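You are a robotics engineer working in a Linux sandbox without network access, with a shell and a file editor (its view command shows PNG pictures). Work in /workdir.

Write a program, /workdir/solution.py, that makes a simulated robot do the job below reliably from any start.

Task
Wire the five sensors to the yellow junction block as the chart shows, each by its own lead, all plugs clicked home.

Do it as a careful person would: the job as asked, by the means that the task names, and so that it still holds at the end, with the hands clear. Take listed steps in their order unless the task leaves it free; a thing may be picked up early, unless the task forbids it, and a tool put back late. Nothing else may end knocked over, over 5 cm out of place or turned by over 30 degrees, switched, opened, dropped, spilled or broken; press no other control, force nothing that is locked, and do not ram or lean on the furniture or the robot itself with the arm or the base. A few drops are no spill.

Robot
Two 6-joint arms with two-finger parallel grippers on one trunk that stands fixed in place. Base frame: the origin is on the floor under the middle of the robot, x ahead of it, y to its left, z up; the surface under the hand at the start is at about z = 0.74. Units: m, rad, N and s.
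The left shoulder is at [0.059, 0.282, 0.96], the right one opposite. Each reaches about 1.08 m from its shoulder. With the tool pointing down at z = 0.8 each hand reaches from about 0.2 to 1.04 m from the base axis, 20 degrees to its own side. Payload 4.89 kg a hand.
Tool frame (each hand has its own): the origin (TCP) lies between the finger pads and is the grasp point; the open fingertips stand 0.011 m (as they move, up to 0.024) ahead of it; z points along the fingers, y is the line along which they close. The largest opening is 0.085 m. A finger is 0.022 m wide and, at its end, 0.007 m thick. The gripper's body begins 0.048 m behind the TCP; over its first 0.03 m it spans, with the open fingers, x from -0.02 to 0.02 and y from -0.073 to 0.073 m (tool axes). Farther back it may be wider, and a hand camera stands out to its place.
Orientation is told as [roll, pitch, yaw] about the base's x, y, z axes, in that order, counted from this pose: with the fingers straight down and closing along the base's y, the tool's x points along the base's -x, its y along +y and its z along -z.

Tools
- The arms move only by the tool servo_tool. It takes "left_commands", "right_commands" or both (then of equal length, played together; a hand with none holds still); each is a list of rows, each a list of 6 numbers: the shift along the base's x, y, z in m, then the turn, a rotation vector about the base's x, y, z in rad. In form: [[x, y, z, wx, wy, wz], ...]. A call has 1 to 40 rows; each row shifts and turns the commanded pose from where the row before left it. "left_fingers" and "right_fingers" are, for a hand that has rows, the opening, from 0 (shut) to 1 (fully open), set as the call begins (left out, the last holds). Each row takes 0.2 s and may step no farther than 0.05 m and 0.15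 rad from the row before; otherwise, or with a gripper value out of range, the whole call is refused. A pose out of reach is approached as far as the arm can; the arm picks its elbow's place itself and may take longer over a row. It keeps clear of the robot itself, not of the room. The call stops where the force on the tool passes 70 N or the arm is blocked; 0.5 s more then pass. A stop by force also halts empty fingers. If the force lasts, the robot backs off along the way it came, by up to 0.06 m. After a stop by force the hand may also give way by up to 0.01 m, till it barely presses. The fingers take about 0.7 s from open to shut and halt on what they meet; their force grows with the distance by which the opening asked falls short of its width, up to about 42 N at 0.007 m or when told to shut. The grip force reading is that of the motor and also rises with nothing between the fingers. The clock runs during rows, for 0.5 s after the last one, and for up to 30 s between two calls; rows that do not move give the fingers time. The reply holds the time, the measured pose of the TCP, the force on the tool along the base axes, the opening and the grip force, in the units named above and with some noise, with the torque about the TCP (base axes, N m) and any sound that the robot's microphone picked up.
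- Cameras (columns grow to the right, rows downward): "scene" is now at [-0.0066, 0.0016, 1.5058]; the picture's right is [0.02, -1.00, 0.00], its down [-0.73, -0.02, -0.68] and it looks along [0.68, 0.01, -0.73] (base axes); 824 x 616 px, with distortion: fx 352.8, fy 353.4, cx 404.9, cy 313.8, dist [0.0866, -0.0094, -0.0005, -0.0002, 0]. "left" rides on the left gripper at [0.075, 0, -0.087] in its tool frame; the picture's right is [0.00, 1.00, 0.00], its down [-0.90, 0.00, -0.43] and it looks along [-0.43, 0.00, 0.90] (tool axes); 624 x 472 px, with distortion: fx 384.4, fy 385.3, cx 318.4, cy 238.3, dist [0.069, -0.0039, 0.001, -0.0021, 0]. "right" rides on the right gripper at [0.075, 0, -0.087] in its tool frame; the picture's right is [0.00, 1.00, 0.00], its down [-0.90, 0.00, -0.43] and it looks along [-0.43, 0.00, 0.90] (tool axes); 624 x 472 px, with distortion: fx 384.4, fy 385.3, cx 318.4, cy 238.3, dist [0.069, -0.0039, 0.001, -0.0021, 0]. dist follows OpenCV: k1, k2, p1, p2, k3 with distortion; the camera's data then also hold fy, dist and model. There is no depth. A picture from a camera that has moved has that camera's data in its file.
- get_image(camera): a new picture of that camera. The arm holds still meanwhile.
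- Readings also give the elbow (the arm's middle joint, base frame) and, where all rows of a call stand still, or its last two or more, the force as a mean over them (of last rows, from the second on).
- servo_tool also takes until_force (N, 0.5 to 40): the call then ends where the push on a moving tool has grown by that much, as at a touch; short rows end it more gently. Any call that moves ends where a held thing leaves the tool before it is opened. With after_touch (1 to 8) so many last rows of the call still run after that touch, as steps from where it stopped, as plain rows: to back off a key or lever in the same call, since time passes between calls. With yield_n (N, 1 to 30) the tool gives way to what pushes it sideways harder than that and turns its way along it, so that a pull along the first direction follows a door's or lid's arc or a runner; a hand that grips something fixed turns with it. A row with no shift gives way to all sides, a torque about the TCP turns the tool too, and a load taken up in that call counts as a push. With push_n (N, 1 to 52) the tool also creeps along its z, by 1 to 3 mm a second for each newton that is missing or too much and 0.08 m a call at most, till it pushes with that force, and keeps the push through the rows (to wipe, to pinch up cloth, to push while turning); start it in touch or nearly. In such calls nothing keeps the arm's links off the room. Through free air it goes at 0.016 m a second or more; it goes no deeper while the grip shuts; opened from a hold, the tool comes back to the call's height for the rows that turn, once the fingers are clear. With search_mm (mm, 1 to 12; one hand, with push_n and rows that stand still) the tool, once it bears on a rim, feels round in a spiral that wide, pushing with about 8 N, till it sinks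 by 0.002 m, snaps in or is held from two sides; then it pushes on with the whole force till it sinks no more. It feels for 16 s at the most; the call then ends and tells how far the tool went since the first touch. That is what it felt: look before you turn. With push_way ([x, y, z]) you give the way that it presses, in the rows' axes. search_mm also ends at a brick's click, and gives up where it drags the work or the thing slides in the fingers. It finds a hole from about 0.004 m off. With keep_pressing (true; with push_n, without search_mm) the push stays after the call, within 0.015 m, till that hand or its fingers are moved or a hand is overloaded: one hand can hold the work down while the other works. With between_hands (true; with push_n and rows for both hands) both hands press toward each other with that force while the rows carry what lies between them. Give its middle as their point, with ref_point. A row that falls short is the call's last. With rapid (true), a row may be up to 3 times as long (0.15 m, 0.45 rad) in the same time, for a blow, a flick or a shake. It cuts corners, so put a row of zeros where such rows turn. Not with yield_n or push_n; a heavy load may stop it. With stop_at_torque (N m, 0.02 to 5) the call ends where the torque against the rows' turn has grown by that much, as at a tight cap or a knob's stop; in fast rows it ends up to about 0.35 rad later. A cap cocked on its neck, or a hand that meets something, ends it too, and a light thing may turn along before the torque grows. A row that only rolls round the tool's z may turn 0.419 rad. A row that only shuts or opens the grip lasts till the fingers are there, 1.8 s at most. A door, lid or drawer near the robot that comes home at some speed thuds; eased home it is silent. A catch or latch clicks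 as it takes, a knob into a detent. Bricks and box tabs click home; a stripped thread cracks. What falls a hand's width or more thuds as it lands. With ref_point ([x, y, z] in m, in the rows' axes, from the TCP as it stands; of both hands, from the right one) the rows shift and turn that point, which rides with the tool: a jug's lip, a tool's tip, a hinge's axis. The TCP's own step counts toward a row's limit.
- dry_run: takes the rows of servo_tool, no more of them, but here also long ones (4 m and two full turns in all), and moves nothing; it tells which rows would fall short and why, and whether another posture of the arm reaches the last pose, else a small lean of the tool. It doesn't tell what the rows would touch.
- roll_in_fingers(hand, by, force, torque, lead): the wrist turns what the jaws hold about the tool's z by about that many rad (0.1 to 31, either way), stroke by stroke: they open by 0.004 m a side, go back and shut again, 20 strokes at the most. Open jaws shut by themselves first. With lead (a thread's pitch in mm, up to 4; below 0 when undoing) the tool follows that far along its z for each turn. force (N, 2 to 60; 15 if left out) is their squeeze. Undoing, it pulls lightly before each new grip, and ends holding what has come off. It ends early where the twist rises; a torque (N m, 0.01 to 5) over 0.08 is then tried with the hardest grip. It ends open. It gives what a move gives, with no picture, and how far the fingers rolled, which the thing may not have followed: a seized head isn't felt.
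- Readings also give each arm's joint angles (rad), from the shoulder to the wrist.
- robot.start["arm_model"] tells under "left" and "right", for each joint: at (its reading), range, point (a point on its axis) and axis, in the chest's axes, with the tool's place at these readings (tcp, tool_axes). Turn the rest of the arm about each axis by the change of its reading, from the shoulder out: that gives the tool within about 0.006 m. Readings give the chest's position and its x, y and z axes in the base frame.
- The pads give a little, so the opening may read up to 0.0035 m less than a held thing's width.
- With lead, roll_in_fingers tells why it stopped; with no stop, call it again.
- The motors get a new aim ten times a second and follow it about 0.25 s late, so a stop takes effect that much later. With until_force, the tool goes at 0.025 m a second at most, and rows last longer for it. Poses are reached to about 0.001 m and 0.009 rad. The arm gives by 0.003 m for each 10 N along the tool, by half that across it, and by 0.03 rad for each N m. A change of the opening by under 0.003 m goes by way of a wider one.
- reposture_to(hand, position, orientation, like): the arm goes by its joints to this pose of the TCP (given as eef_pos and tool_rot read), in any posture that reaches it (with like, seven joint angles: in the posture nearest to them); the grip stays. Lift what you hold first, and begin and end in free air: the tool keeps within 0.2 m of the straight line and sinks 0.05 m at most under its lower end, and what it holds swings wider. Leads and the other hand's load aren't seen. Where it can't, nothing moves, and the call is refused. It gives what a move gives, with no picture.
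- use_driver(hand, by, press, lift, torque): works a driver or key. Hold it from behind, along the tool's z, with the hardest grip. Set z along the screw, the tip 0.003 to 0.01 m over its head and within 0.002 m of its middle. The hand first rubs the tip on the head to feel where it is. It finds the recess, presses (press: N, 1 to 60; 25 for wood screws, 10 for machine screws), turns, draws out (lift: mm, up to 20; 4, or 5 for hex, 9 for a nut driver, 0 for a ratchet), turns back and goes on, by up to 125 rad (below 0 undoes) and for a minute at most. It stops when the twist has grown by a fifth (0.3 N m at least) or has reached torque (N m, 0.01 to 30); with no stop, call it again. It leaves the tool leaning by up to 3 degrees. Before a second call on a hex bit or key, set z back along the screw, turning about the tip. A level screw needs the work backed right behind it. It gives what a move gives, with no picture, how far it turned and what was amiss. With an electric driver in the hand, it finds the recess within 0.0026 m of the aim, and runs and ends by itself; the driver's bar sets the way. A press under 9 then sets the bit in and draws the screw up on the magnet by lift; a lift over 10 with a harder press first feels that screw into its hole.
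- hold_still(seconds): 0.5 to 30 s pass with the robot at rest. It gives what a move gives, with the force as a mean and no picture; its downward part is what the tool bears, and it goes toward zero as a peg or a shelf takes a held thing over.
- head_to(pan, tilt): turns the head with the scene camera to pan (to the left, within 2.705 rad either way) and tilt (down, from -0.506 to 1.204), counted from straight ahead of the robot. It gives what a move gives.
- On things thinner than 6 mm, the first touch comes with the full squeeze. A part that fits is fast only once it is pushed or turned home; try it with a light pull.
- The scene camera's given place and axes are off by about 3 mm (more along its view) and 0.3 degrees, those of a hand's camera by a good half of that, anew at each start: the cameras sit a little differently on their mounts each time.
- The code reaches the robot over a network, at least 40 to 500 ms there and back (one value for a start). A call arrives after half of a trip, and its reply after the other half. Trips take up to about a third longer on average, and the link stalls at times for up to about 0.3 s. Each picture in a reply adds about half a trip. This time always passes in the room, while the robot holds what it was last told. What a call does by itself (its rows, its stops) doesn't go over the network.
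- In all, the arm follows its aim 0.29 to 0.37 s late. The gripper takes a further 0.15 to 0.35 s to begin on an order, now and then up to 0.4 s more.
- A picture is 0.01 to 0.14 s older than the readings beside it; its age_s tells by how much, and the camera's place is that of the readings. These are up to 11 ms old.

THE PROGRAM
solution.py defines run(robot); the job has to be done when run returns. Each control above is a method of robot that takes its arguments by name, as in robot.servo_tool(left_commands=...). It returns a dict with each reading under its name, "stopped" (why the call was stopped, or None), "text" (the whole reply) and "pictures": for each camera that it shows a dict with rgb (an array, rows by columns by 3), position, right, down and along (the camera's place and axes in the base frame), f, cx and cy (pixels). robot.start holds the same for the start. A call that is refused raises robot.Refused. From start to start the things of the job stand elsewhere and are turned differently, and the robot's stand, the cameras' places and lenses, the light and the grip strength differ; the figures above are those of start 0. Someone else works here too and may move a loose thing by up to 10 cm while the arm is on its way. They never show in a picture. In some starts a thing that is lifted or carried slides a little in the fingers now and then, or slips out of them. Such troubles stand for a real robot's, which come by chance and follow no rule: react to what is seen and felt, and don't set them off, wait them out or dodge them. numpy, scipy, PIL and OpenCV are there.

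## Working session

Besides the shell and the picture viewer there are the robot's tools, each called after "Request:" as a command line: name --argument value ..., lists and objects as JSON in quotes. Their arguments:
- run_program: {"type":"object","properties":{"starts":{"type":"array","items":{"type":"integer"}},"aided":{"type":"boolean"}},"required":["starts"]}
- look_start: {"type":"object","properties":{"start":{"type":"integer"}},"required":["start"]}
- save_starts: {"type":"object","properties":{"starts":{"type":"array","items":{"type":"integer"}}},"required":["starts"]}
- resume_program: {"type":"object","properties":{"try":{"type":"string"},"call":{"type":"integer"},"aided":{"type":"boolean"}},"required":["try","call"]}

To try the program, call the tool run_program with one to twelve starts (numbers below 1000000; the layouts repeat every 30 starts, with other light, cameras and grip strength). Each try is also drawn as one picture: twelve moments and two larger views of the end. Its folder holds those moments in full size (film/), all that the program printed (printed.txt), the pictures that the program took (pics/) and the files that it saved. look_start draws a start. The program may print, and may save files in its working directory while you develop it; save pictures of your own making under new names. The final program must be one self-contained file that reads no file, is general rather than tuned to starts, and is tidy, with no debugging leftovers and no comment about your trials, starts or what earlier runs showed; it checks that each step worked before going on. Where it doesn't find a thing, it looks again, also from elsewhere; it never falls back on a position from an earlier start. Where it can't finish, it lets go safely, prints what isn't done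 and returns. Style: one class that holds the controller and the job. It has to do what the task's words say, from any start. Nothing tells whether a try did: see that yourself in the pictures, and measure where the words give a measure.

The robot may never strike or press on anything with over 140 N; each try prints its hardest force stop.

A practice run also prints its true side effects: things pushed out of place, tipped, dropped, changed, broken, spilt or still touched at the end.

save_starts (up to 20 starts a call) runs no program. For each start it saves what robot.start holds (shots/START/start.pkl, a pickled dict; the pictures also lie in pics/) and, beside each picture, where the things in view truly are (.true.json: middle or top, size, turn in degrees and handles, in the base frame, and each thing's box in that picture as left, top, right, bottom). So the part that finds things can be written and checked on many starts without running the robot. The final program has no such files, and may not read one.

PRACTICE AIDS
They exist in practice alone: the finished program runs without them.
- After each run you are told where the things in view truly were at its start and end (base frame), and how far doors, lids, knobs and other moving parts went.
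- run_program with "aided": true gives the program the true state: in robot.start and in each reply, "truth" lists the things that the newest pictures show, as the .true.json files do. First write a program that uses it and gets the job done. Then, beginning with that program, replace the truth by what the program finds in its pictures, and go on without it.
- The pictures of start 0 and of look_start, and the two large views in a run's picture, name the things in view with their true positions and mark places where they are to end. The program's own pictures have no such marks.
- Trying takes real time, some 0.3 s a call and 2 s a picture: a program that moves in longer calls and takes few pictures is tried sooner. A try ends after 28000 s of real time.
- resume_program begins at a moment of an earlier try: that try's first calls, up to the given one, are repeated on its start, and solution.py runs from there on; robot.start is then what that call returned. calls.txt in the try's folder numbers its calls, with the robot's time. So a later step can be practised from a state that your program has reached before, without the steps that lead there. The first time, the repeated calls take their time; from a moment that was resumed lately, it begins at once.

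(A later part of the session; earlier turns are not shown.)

View /workdir/v/end034.png

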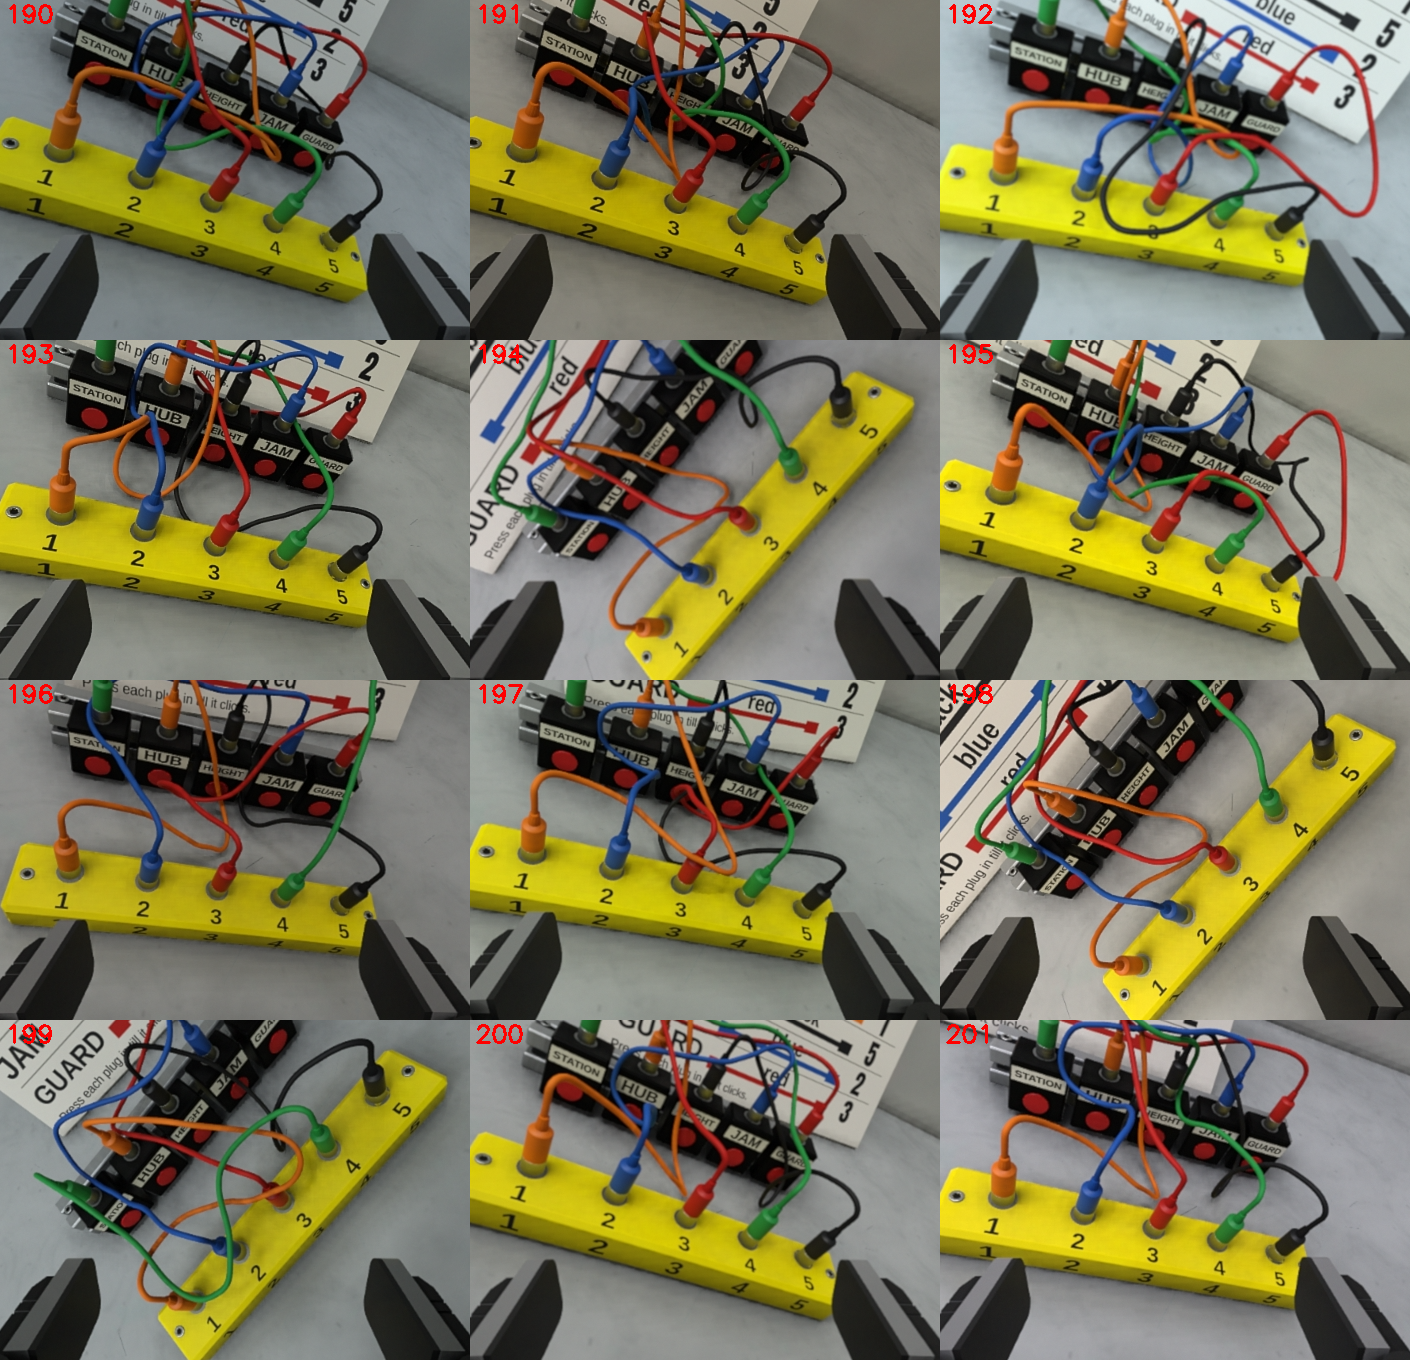

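View /workdir/v/end192.png

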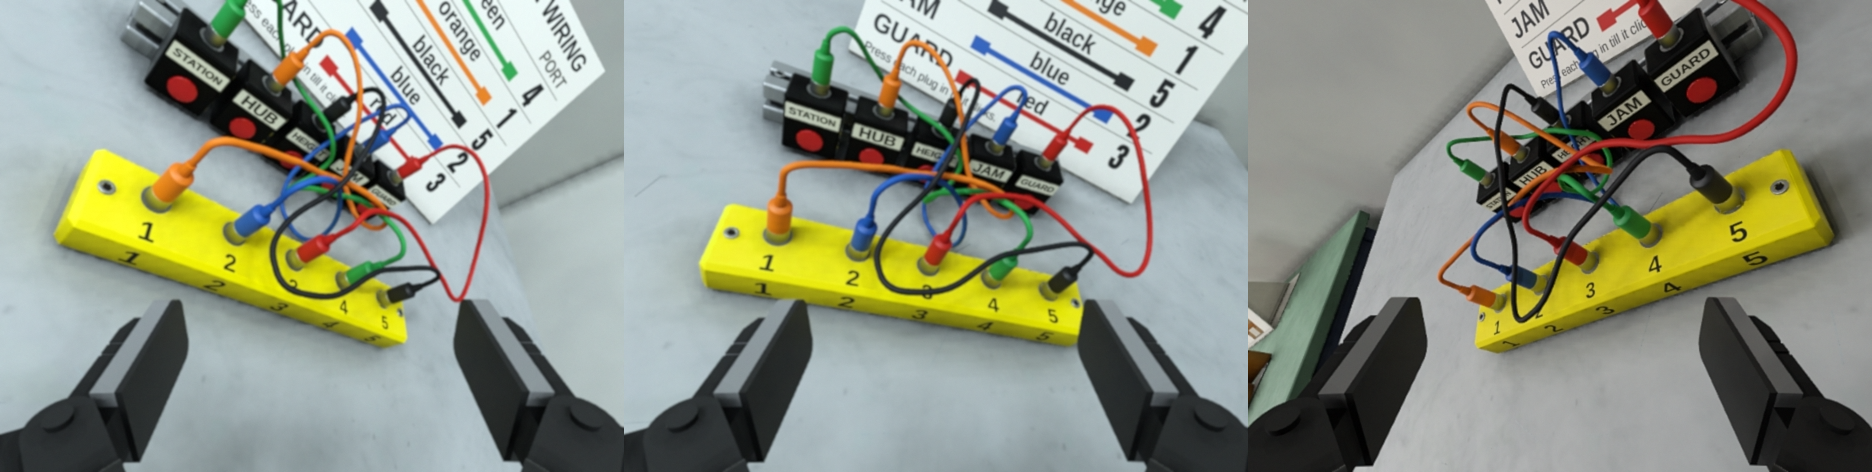

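Request:
run_program --starts '[202,203,204,205,206,207,208,209,210,211,212,213]' --aided false

```text
start 202: the program ran to its end; ended at 1031 s after 339 calls; force stops 0; side effects: none; picture: runs/035_start202/film.png
truly, at the start (base frame, m): green lead middle [0.646, 0.388, 0.744]; green plug middle [0.617, 0.263, 0.747], turned 177.0 degrees; green plug middle [0.664, 0.261, 0.747], turned 179.0 degrees; orange lead middle [0.834, -0.266, 0.743]; orange plug middle [0.781, -0.149, 0.747], turned 14.0 degrees; orange plug middle [0.827, -0.137, 0.747], turned 14.0 degrees; black lead middle [0.836, 0.39, 0.743]; black plug middle [0.881, 0.269, 0.747], turned -150.0 degrees; black plug middle [0.922, 0.294, 0.747], turned 31.0 degrees; blue lead middle [0.632, -0.199, 0.743]; blue plug middle [0.636, -0.07, 0.747], turned -13.0 degrees; blue plug middle [0.683, -0.081, 0.747], turned 167.0 degrees; red lead middle [0.667, 0.294, 0.743]; red plug middle [0.64, 0.168, 0.747], turned 178.0 degrees; red plug middle [0.688, 0.167, 0.747], turned -1.0 degrees
truly, at the end (base frame, m): green lead middle [0.859, 0.054, 0.837]; green plug middle [0.9, 0.162, 0.819], turned 86.0 degrees; green plug middle [0.766, -0.006, 0.789], turned -48.0 degrees; orange lead middle [0.839, 0.091, 0.802]; orange plug middle [0.766, 0.162, 0.789], turned 29.0 degrees; orange plug middle [0.9, 0.106, 0.819], turned 112.0 degrees; black lead middle [0.85, -0.014, 0.808]; black plug middle [0.766, -0.061, 0.789], turned 106.0 degrees; black plug middle [0.9, 0.05, 0.819], turned 109.0 degrees; blue lead middle [0.86, 0.086, 0.826]; blue plug middle [0.766, 0.106, 0.789], turned 97.0 degrees; blue plug middle [0.9, -0.006, 0.819], turned 82.0 degrees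; red lead middle [0.85, 0.037, 0.824]; red plug middle [0.766, 0.05, 0.789], turned 177.0 degrees; red plug middle [0.9, -0.062, 0.819], turned 96.0 degrees
Done: all five leads are connected.

start 203: the program ran to its end; ended at 1001 s after 335 calls; force stops 0; side effects: none; picture: runs/035_start203/film.png
truly, at the start (base frame, m): green lead middle [0.393, 0.176, 0.74]; green plug middle [0.429, 0.052, 0.747], turned -152.0 degrees; green plug middle [0.471, 0.074, 0.747], turned -152.0 degrees; orange lead middle [0.645, -0.407, 0.743]; orange plug middle [0.584, -0.294, 0.747], turned 17.0 degrees; orange plug middle [0.63, -0.28, 0.747], turned 18.0 degrees; black lead middle [0.666, 0.303, 0.745]; black plug middle [0.67, 0.175, 0.747], turned -166.0 degrees; black plug middle [0.717, 0.184, 0.747], turned -166.0 degrees; blue lead middle [0.391, -0.402, 0.74]; blue plug middle [0.448, -0.287, 0.747], turned -38.0 degrees; blue plug middle [0.486, -0.316, 0.747], turned -38.0 degrees; red lead middle [0.591, 0.329, 0.744]; red plug middle [0.528, 0.208, 0.747], turned 161.0 degrees; red plug middle [0.578, 0.209, 0.747], turned -22.0 degrees; wiring chart middle [0.911, -0.065, 0.873], turned -81.0 degrees
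truly, at the end (base frame, m): green lead middle [0.605, -0.003, 0.832]; green plug middle [0.566, -0.106, 0.789], turned 168.0 degrees; green plug middle [0.7, 0.062, 0.819], turned 69.0 degrees; orange lead middle [0.639, -0.007, 0.796]; orange plug middle [0.566, 0.062, 0.789], turned 37.0 degrees; orange plug middle [0.7, 0.006, 0.819], turned 136.0 degrees; black lead middle [0.648, -0.115, 0.808]; black plug middle [0.566, -0.162, 0.789], turned 134.0 degrees; black plug middle [0.7, -0.051, 0.819], turned 76.0 degrees; blue lead middle [0.663, -0.044, 0.817]; blue plug middle [0.566, 0.006, 0.789], turned 158.0 degrees; blue plug middle [0.7, -0.106, 0.819], turned 32.0 degrees; red lead middle [0.677, -0.052, 0.851]; red plug middle [0.566, -0.05, 0.788], turned 175.0 degrees; red plug middle [0.7, -0.162, 0.819], turned -44.0 degrees
Done: all five leads are connected.

start 204: the program ran to its end; ended at 1163 s after 380 calls; force stops 0; side effects: none; picture: runs/035_start204/film.png
truly, at the start (base frame, m): green lead middle [0.471, 0.348, 0.743]; green plug middle [0.47, 0.22, 0.747], turned -170.0 degrees; green plug middle [0.518, 0.229, 0.747], turned 11.0 degrees; orange lead middle [0.692, -0.253, 0.743]; orange plug middle [0.705, -0.125, 0.747], turned -16.0 degrees; orange plug middle [0.751, -0.139, 0.747], turned -16.0 degrees; black lead middle [0.697, 0.447, 0.744]; black plug middle [0.712, 0.323, 0.747], turned 20.0 degrees; black plug middle [0.762, 0.331, 0.747], turned 18.0 degrees; blue lead middle [0.617, -0.247, 0.743]; blue plug middle [0.601, -0.12, 0.747], turned -3.0 degrees; blue plug middle [0.649, -0.123, 0.747], turned 176.0 degrees; red lead middle [0.635, 0.434, 0.744]; red plug middle [0.607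, 0.309, 0.747], turned 178.0 degrees; red plug middle [0.656, 0.307, 0.747], turned -1.0 degrees; wiring chart middle [0.945, 0.123, 0.873], turned -77.0 degrees
truly, at the end (base frame, m): green lead middle [0.715, 0.099, 0.838]; green plug middle [0.616, 0.044, 0.789], turned 37.0 degrees; green plug middle [0.75, 0.212, 0.819], turned 96.0 degrees; orange lead middle [0.688, 0.138, 0.805]; orange plug middle [0.75, 0.156, 0.819], turned 8.0 degrees; orange plug middle [0.616, 0.212, 0.789], turned 32.0 degrees; black lead middle [0.677, 0.096, 0.845]; black plug middle [0.617, -0.011, 0.789], turned -71.0 degrees; black plug middle [0.75, 0.1, 0.819], turned -92.0 degrees; blue lead middle [0.737, 0.139, 0.831]; blue plug middle [0.616, 0.156, 0.789], turned -164.0 degrees; blue plug middle [0.75, 0.044, 0.819], turned 84.0 degrees; red lead middle [0.725, 0.099, 0.845]; red plug middle [0.75, -0.012, 0.819], turned 124.0 degrees; red plug middle [0.616, 0.1, 0.789], turned -175.0 degrees
Setback: the green plug did not click home.
Setback: the black plug was not gripped well.
Done: all five leads are connected.

start 205: the program ran to its end; ended at 1158 s after 398 calls; force stops 0; side effects: none; picture: runs/035_start205/film.png
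truly, at the start (base frame, m): green lead middle [0.664, 0.302, 0.743]; green plug middle [0.616, 0.183, 0.747], turned 168.0 degrees; green plug middle [0.663, 0.174, 0.747], turned -11.0 degrees; orange lead middle [0.804, -0.34, 0.745]; orange plug middle [0.792, -0.213, 0.748], turned -170.0 degrees; orange plug middle [0.84, -0.216, 0.747], turned 174.0 degrees; black lead middle [1.016, 0.367, 0.743]; black plug middle [0.933, 0.268, 0.747], turned 150.0 degrees; black plug middle [0.975, 0.245, 0.747], turned -29.0 degrees; blue lead middle [0.75, -0.284, 0.743]; blue plug middle [0.661, -0.19, 0.747], turned 34.0 degrees; blue plug middle [0.702, -0.165, 0.747], turned -146.0 degrees; red lead middle [0.764, 0.386, 0.743]; red plug middle [0.723, 0.264, 0.747], turned 172.0 degrees; red plug middle [0.771, 0.258, 0.747], turned -7.0 degrees
truly, at the end (base frame, m): green lead middle [0.861, 0.087, 0.864]; green plug middle [0.766, -0.006, 0.789], turned 42.0 degrees; green plug middle [0.9, 0.162, 0.819], turned -161.0 degrees; orange lead middle [0.823, 0.076, 0.82]; orange plug middle [0.766, 0.162, 0.789], turned 21.0 degrees; orange plug middle [0.9, 0.106, 0.819], turned 141.0 degrees; black lead middle [0.789, 0.028, 0.818]; black plug middle [0.9, 0.05, 0.819], turned -65.0 degrees; black plug middle [0.765, -0.062, 0.789], turned 19.0 degrees; blue lead middle [0.888, 0.09, 0.833]; blue plug middle [0.9, -0.006, 0.819], turned 85.0 degrees; blue plug middle [0.766, 0.106, 0.789], turned -94.0 degrees; red lead middle [0.873, 0.05, 0.847]; red plug middle [0.9, -0.062, 0.819], turned 123.0 degrees; red plug middle [0.766, 0.05, 0.789], turned -175.0 degrees
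Setback: the green plug did not click home.
Done: all five leads are connected.

start 206: the program ran to its end; ended at 960 s after 358 calls; force stops 0; side effects: none; picture: runs/035_start206/film.png
truly, at the start (base frame, m): green lead middle [0.726, 0.322, 0.743]; green plug middle [0.663, 0.21, 0.747], turned 161.0 degrees; green plug middle [0.709, 0.195, 0.747], turned -18.0 degrees; orange lead middle [0.785, -0.398, 0.743]; orange plug middle [0.805, -0.271, 0.747], turned -20.0 degrees; orange plug middle [0.85, -0.287, 0.747], turned -20.0 degrees; black lead middle [0.937, 0.319, 0.743]; black plug middle [0.886, 0.201, 0.747], turned 167.0 degrees; black plug middle [0.933, 0.191, 0.747], turned -13.0 degrees; blue lead middle [0.649, -0.428, 0.743]; blue plug middle [0.674, -0.302, 0.747], turned -22.0 degrees; blue plug middle [0.719, -0.32, 0.747], turned 158.0 degrees; red lead middle [0.857, 0.312, 0.743]; red plug middle [0.791, 0.202, 0.747], turned 159.0 degrees; red plug middle [0.836, 0.186, 0.747], turned -20.0 degrees
truly, at the end (base frame, m): green lead middle [0.883, -0.061, 0.862]; green plug middle [0.766, -0.106, 0.789], turned -4.0 degrees; green plug middle [0.9, 0.062, 0.819], turned 111.0 degrees; orange lead middle [0.832, -0.027, 0.826]; orange plug middle [0.9, 0.006, 0.819], turned 45.0 degrees; orange plug middle [0.767, 0.063, 0.789], turned 24.0 degrees; black lead middle [0.84, -0.103, 0.81]; black plug middle [0.9, -0.05, 0.819], turned 101.0 degrees; black plug middle [0.766, -0.162, 0.789], turned 34.0 degrees; blue lead middle [0.871, -0.001, 0.845]; blue plug middle [0.766, 0.006, 0.789], turned 131.0 degrees; blue plug middle [0.9, -0.106, 0.819], turned 88.0 degrees; red lead middle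 [0.854, -0.068, 0.873]; red plug middle [0.9, -0.163, 0.819], turned 71.0 degrees; red plug middle [0.766, -0.05, 0.789], turned 23.0 degrees
Setback: the red plug has slipped out of the left hand.
Done: all five leads are connected.

start 207: the program ran to its end; ended at 941 s after 339 calls; force stops 0; side effects: none; picture: runs/035_start207/film.png
truly, at the start (base frame, m): green lead middle [0.623, 0.235, 0.743]; green plug middle [0.551, 0.129, 0.747], turned 156.0 degrees; green plug middle [0.595, 0.11, 0.747], turned -23.0 degrees; orange lead middle [0.721, -0.441, 0.743]; orange plug middle [0.732, -0.312, 0.747], turned -16.0 degrees; orange plug middle [0.778, -0.326, 0.747], turned -16.0 degrees; black lead middle [0.776, 0.166, 0.744]; black plug middle [0.723, 0.049, 0.747], turned -15.0 degrees; black plug middle [0.77, 0.037, 0.747], turned -15.0 degrees; blue lead middle [0.544, -0.432, 0.743]; blue plug middle [0.538, -0.304, 0.747], turned -8.0 degrees; blue plug middle [0.585, -0.311, 0.747], turned 172.0 degrees; red lead middle [0.747, 0.261, 0.743]; red plug middle [0.702, 0.14, 0.747], turned 170.0 degrees; red plug middle [0.749, 0.132, 0.747], turned -9.0 degrees
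truly, at the end (base frame, m): green lead middle [0.765, -0.114, 0.841]; green plug middle [0.666, -0.156, 0.789], turned -15.0 degrees; green plug middle [0.8, 0.012, 0.819], turned 105.0 degrees; orange lead middle [0.735, -0.079, 0.83]; orange plug middle [0.8, -0.044, 0.819], turned 71.0 degrees; orange plug middle [0.666, 0.012, 0.789], turned 38.0 degrees; black lead middle [0.773, -0.193, 0.817]; black plug middle [0.8, -0.101, 0.819], turned 97.0 degrees; black plug middle [0.666, -0.212, 0.789], turned -24.0 degrees; blue lead middle [0.788, -0.059, 0.833]; blue plug middle [0.666, -0.044, 0.789], turned 160.0 degrees; blue plug middle [0.8, -0.156, 0.819], turned 86.0 degrees; red lead middle [0.777, -0.101, 0.849]; red plug middle [0.8, -0.212, 0.819], turned 73.0 degrees; red plug middle [0.666, -0.1, 0.789], turned -171.0 degrees
Setback: the green plug did not click home.
Done: all five leads are connected.

start 208: the program ran to its end; ended at 1084 s after 342 calls; force stops 0; side effects: none; picture: runs/035_start208/film.png
truly, at the start (base frame, m): green lead middle [0.712, 0.368, 0.743]; green plug middle [0.665, 0.249, 0.747], turned 169.0 degrees; green plug middle [0.712, 0.24, 0.747], turned -11.0 degrees; orange lead middle [0.819, -0.308, 0.745]; orange plug middle [0.837, -0.185, 0.747], turned -1.0 degrees; orange plug middle [0.88, -0.204, 0.749], turned 164.0 degrees; black lead middle [0.962, 0.42, 0.743]; black plug middle [0.889, 0.314, 0.747], turned 156.0 degrees; black plug middle [0.933, 0.295, 0.747], turned -23.0 degrees; blue lead middle [0.734, -0.253, 0.743]; blue plug middle [0.658, -0.149, 0.747], turned 26.0 degrees; blue plug middle [0.702, -0.129, 0.747], turned 25.0 degrees; red lead middle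 [0.849, 0.395, 0.743]; red plug middle [0.784, 0.284, 0.747], turned 160.0 degrees; red plug middle [0.83, 0.268, 0.747], turned -19.0 degrees
truly, at the end (base frame, m): green lead middle [0.859, 0.05, 0.836]; green plug middle [0.9, 0.162, 0.819], turned 80.0 degrees; green plug middle [0.766, -0.006, 0.789], turned -74.0 degrees; orange lead middle [0.843, 0.159, 0.803]; orange plug middle [0.9, 0.106, 0.819], turned -173.0 degrees; orange plug middle [0.766, 0.162, 0.789], turned -138.0 degrees; black lead middle [0.852, -0.03, 0.809]; black plug middle [0.9, 0.05, 0.819], turned 107.0 degrees; black plug middle [0.767, -0.061, 0.789], turned -10.0 degrees; blue lead middle [0.879, 0.106, 0.833]; blue plug middle [0.9, -0.005, 0.819], turned 77.0 degrees; blue plug middle [0.766, 0.106, 0.789], turned -78.0 degrees; red lead middle [0.881, 0.039, 0.818]; red plug middle [0.9, -0.062, 0.819], turned 121.0 degrees; red plug middle [0.766, 0.05, 0.789], turned 155.0 degrees
Done: all five leads are connected.

start 209: the program ran to its end; ended at 1038 s after 363 calls; force stops 0; side effects: none; picture: runs/035_start209/film.png
truly, at the start (base frame, m): green lead middle [0.586, 0.237, 0.743]; green plug middle [0.529, 0.122, 0.747], turned 163.0 degrees; green plug middle [0.575, 0.109, 0.747], turned -16.0 degrees; orange lead middle [0.767, -0.386, 0.743]; orange plug middle [0.722, -0.266, 0.747], turned 10.0 degrees; orange plug middle [0.769, -0.258, 0.747], turned 10.0 degrees; black lead middle [0.877, 0.356, 0.743]; black plug middle [0.786, 0.265, 0.747], turned 145.0 degrees; black plug middle [0.826, 0.238, 0.747], turned -34.0 degrees; blue lead middle [0.606, -0.344, 0.743]; blue plug middle [0.591, -0.217, 0.747],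 turned -4.0 degrees; blue plug middle [0.639, -0.22, 0.747], turned 176.0 degrees; red lead middle [0.718, 0.306, 0.743]; red plug middle [0.712, 0.178, 0.747], turned -172.0 degrees; red plug middle [0.76, 0.185, 0.747], turned 8.0 degrees
truly, at the end (base frame, m): green lead middle [0.754, 0.015, 0.83]; green plug middle [0.8, 0.112, 0.819], turned 110.0 degrees; green plug middle [0.666, -0.056, 0.789], turned -21.0 degrees; orange lead middle [0.73, 0.042, 0.806]; orange plug middle [0.666, 0.112, 0.789], turned 47.0 degrees; orange plug middle [0.8, 0.056, 0.819], turned 110.0 degrees; black lead middle [0.78, -0.1, 0.823]; black plug middle [0.666, -0.112, 0.789], turned 38.0 degrees; black plug middle [0.8, 0.0, 0.819], turned 90.0 degrees; blue lead middle [0.778, 0.039, 0.827]; blue plug middle [0.8, -0.055, 0.819], turned 70.0 degrees; blue plug middle [0.666, 0.056, 0.789], turned -119.0 degrees; red lead middle [0.767, 0.005, 0.858]; red plug middle [0.8, -0.111, 0.819], turned 163.0 degrees; red plug middle [0.666, 0.0, 0.789], turned -175.0 degrees
Setback: the black plug has slipped out of the left hand.
Setback: the right hand was stopped: stopped in row 9 (right hand): the held thing left the tool; the commanded pose is now the measured one.
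Done: all five leads are connected.

start 210: the program ran to its end; ended at 895 s after 325 calls; force stops 0; side effects: none; picture: runs/035_start210/film.png
truly, at the start (base frame, m): green lead middle [0.666, 0.263, 0.743]; green plug middle [0.606, 0.153, 0.747], turned 155.0 degrees; green plug middle [0.65, 0.133, 0.747], turned -24.0 degrees; orange lead middle [0.733, -0.331, 0.743]; orange plug middle [0.723, -0.202, 0.747], turned -6.0 degrees; orange plug middle [0.771, -0.208, 0.747], turned -6.0 degrees; black lead middle [0.933, 0.364, 0.743]; black plug middle [0.868, 0.254, 0.747], turned 160.0 degrees; black plug middle [0.913, 0.237, 0.747], turned -20.0 degrees; blue lead middle [0.574, -0.32, 0.743]; blue plug middle [0.626, -0.202, 0.747], turned -35.0 degrees; blue plug middle [0.666, -0.23, 0.747], turned -34.0 degrees; red lead middle [0.769, 0.327, 0.743]; red plug middle [0.691, 0.225, 0.747], turned 153.0 degrees; red plug middle [0.734, 0.203, 0.747], turned -27.0 degrees
truly, at the end (base frame, m): green lead middle [0.796, 0.023, 0.812]; green plug middle [0.85, 0.112, 0.819], turned 93.0 degrees; green plug middle [0.716, -0.056, 0.789], turned 46.0 degrees; orange lead middle [0.783, 0.026, 0.821]; orange plug middle [0.85, 0.056, 0.819], turned 67.0 degrees; orange plug middle [0.716, 0.112, 0.789], turned 34.0 degrees; black lead middle [0.838, -0.086, 0.835]; black plug middle [0.85, 0.0, 0.819], turned 166.0 degrees; black plug middle [0.716, -0.112, 0.789], turned -41.0 degrees; blue lead middle [0.809, 0.031, 0.815]; blue plug middle [0.716, 0.056, 0.789], turned 94.0 degrees; blue plug middle [0.85, -0.056, 0.819], turned 94.0 degrees; red lead middle [0.83, -0.012, 0.815]; red plug middle [0.85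, -0.112, 0.819], turned 84.0 degrees; red plug middle [0.716, 0.0, 0.789], turned 146.0 degrees
Done: all five leads are connected.

start 211: the program ran to its end; ended at 1436 s after 485 calls; force stops 0; side effects: none; picture: runs/035_start211/film.png
truly, at the start (base frame, m): green lead middle [0.548, 0.324, 0.743]; green plug middle [0.517, 0.2, 0.747], turned 176.0 degrees; green plug middle [0.565, 0.197, 0.747], turned -3.0 degrees; orange lead middle [0.732, -0.381, 0.745]; orange plug middle [0.677, -0.267, 0.747], turned 32.0 degrees; orange plug middle [0.719, -0.262, 0.748], turned -162.0 degrees; black lead middle [0.834, 0.327, 0.743]; black plug middle [0.772, 0.214, 0.747], turned 162.0 degrees; black plug middle [0.818, 0.199, 0.747], turned -17.0 degrees; blue lead middle [0.604, -0.33, 0.743]; blue plug middle [0.531, -0.219, 0.747], turned 26.0 degrees; blue plug middle [0.578, -0.209, 0.747], turned -158.0 degrees; red lead middle [0.617, 0.364, 0.743]; red plug middle [0.604, 0.236, 0.747], turned -175.0 degrees; red plug middle [0.652, 0.24, 0.747], turned 5.0 degrees
truly, at the end (base frame, m): green lead middle [0.722, 0.021, 0.863]; green plug middle [0.75, 0.112, 0.819], turned -141.0 degrees; green plug middle [0.616, -0.056, 0.789], turned -14.0 degrees; orange lead middle [0.682, 0.094, 0.808]; orange plug middle [0.75, 0.056, 0.819], turned -141.0 degrees; orange plug middle [0.616, 0.113, 0.789], turned -13.0 degrees; black lead middle [0.7, -0.077, 0.809]; black plug middle [0.75, 0.0, 0.819], turned 99.0 degrees; black plug middle [0.616, -0.112, 0.789], turned 7.0 degrees; blue lead middle [0.736, 0.041, 0.832]; blue plug middle [0.75, -0.055, 0.819], turned 104.0 degrees; blue plug middle [0.616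, 0.056, 0.789], turned -109.0 degrees; red lead middle [0.73, -0.011, 0.818]; red plug middle [0.75, -0.112, 0.819], turned 95.0 degrees; red plug middle [0.616, 0.0, 0.789], turned 145.0 degrees
Setback: the orange plug has slipped out of the right hand.
Setback: the orange plug did not click home.
Setback: the orange plug did not click home.
Setback: the orange plug did not click home.
Setback: the green plug did not click home.
Setback: the green plug has shifted in the fingers.
Done: all five leads are connected.

start 212: the program ran to its end; ended at 934 s after 356 calls; force stops 0; side effects: none; picture: runs/035_start212/film.png
truly, at the start (base frame, m): green lead middle [0.657, 0.176, 0.744]; green plug middle [0.628, 0.049, 0.747], turned 3.0 degrees; green plug middle [0.676, 0.051, 0.747], turned 4.0 degrees; orange lead middle [0.766, -0.334, 0.746]; orange plug middle [0.811, -0.213, 0.747], turned 149.0 degrees; orange plug middle [0.851, -0.24, 0.747], turned 147.0 degrees; black lead middle [0.965, 0.308, 0.743]; black plug middle [0.875, 0.216, 0.747], turned 146.0 degrees; black plug middle [0.915, 0.19, 0.747], turned -33.0 degrees; blue lead middle [0.712, -0.354, 0.743]; blue plug middle [0.635, -0.252, 0.747], turned 26.0 degrees; blue plug middle [0.677, -0.231, 0.747], turned -157.0 degrees; red lead middle [0.73, 0.277, 0.743]; red plug middle [0.668, 0.164, 0.747], turned 161.0 degrees; red plug middle [0.713, 0.149, 0.747], turned -18.0 degrees
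truly, at the end (base frame, m): green lead middle [0.885, -0.063, 0.845]; green plug middle [0.766, -0.106, 0.789], turned -5.0 degrees; green plug middle [0.9, 0.062, 0.819], turned 97.0 degrees; orange lead middle [0.832, -0.026, 0.824]; orange plug middle [0.9, 0.006, 0.819], turned 38.0 degrees; orange plug middle [0.766, 0.062, 0.789], turned 35.0 degrees; black lead middle [0.877, -0.141, 0.821]; black plug middle [0.9, -0.049, 0.819], turned 119.0 degrees; black plug middle [0.766, -0.162, 0.789], turned -26.0 degrees; blue lead middle [0.868, 0.005, 0.838]; blue plug middle [0.9, -0.106, 0.819], turned 86.0 degrees; blue plug middle [0.766, 0.006, 0.789], turned -101.0 degrees; red lead middle [0.878, -0.052, 0.854]; red plug middle [0.9, -0.162, 0.819], turned 75.0 degrees; red plug middle [0.766, -0.05, 0.789], turned 178.0 degrees
Done: all five leads are connected.

start 213: the program ran to its end; ended at 917 s after 328 calls; force stops 0; side effects: none; picture: runs/035_start213/film.png
truly, at the start (base frame, m): green lead middle [0.575, 0.355, 0.744]; green plug middle [0.514, 0.241, 0.747], turned -14.0 degrees; green plug middle [0.565, 0.227, 0.747], turned -19.0 degrees; orange lead middle [0.677, -0.284, 0.743]; orange plug middle [0.677, -0.155, 0.747], turned -11.0 degrees; orange plug middle [0.725, -0.164, 0.747], turned -10.0 degrees; black lead middle [0.777, 0.357, 0.743]; black plug middle [0.7, 0.254, 0.747], turned 153.0 degrees; black plug middle [0.743, 0.233, 0.747], turned -26.0 degrees; blue lead middle [0.511, -0.268, 0.743]; blue plug middle [0.537, -0.142, 0.747], turned -23.0 degrees; blue plug middle [0.582, -0.16, 0.747], turned 157.0 degrees; red lead middle [0.582, 0.434, 0.745]; red plug middle [0.617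, 0.308, 0.747], turned -156.0 degrees; red plug middle [0.659, 0.334, 0.748], turned -139.0 degrees
truly, at the end (base frame, m): green lead middle [0.715, 0.047, 0.84]; green plug middle [0.75, 0.161, 0.819], turned -82.0 degrees; green plug middle [0.616, -0.006, 0.789], turned -161.0 degrees; orange lead middle [0.69, 0.071, 0.83]; orange plug middle [0.75, 0.106, 0.819], turned 102.0 degrees; orange plug middle [0.616, 0.162, 0.789], turned 30.0 degrees; black lead middle [0.701, -0.031, 0.809]; black plug middle [0.75, 0.049, 0.819], turned 99.0 degrees; black plug middle [0.616, -0.062, 0.789], turned -1.0 degrees; blue lead middle [0.722, 0.099, 0.846]; blue plug middle [0.616, 0.106, 0.789], turned 177.0 degrees; blue plug middle [0.75, -0.006, 0.819], turned 79.0 degrees; red lead middle [0.711, 0.053, 0.856]; red plug middle [0.75, -0.062, 0.819], turned 138.0 degrees; red plug middle [0.616, 0.05, 0.789], turned 171.0 degrees
Done: all five leads are connected.
```

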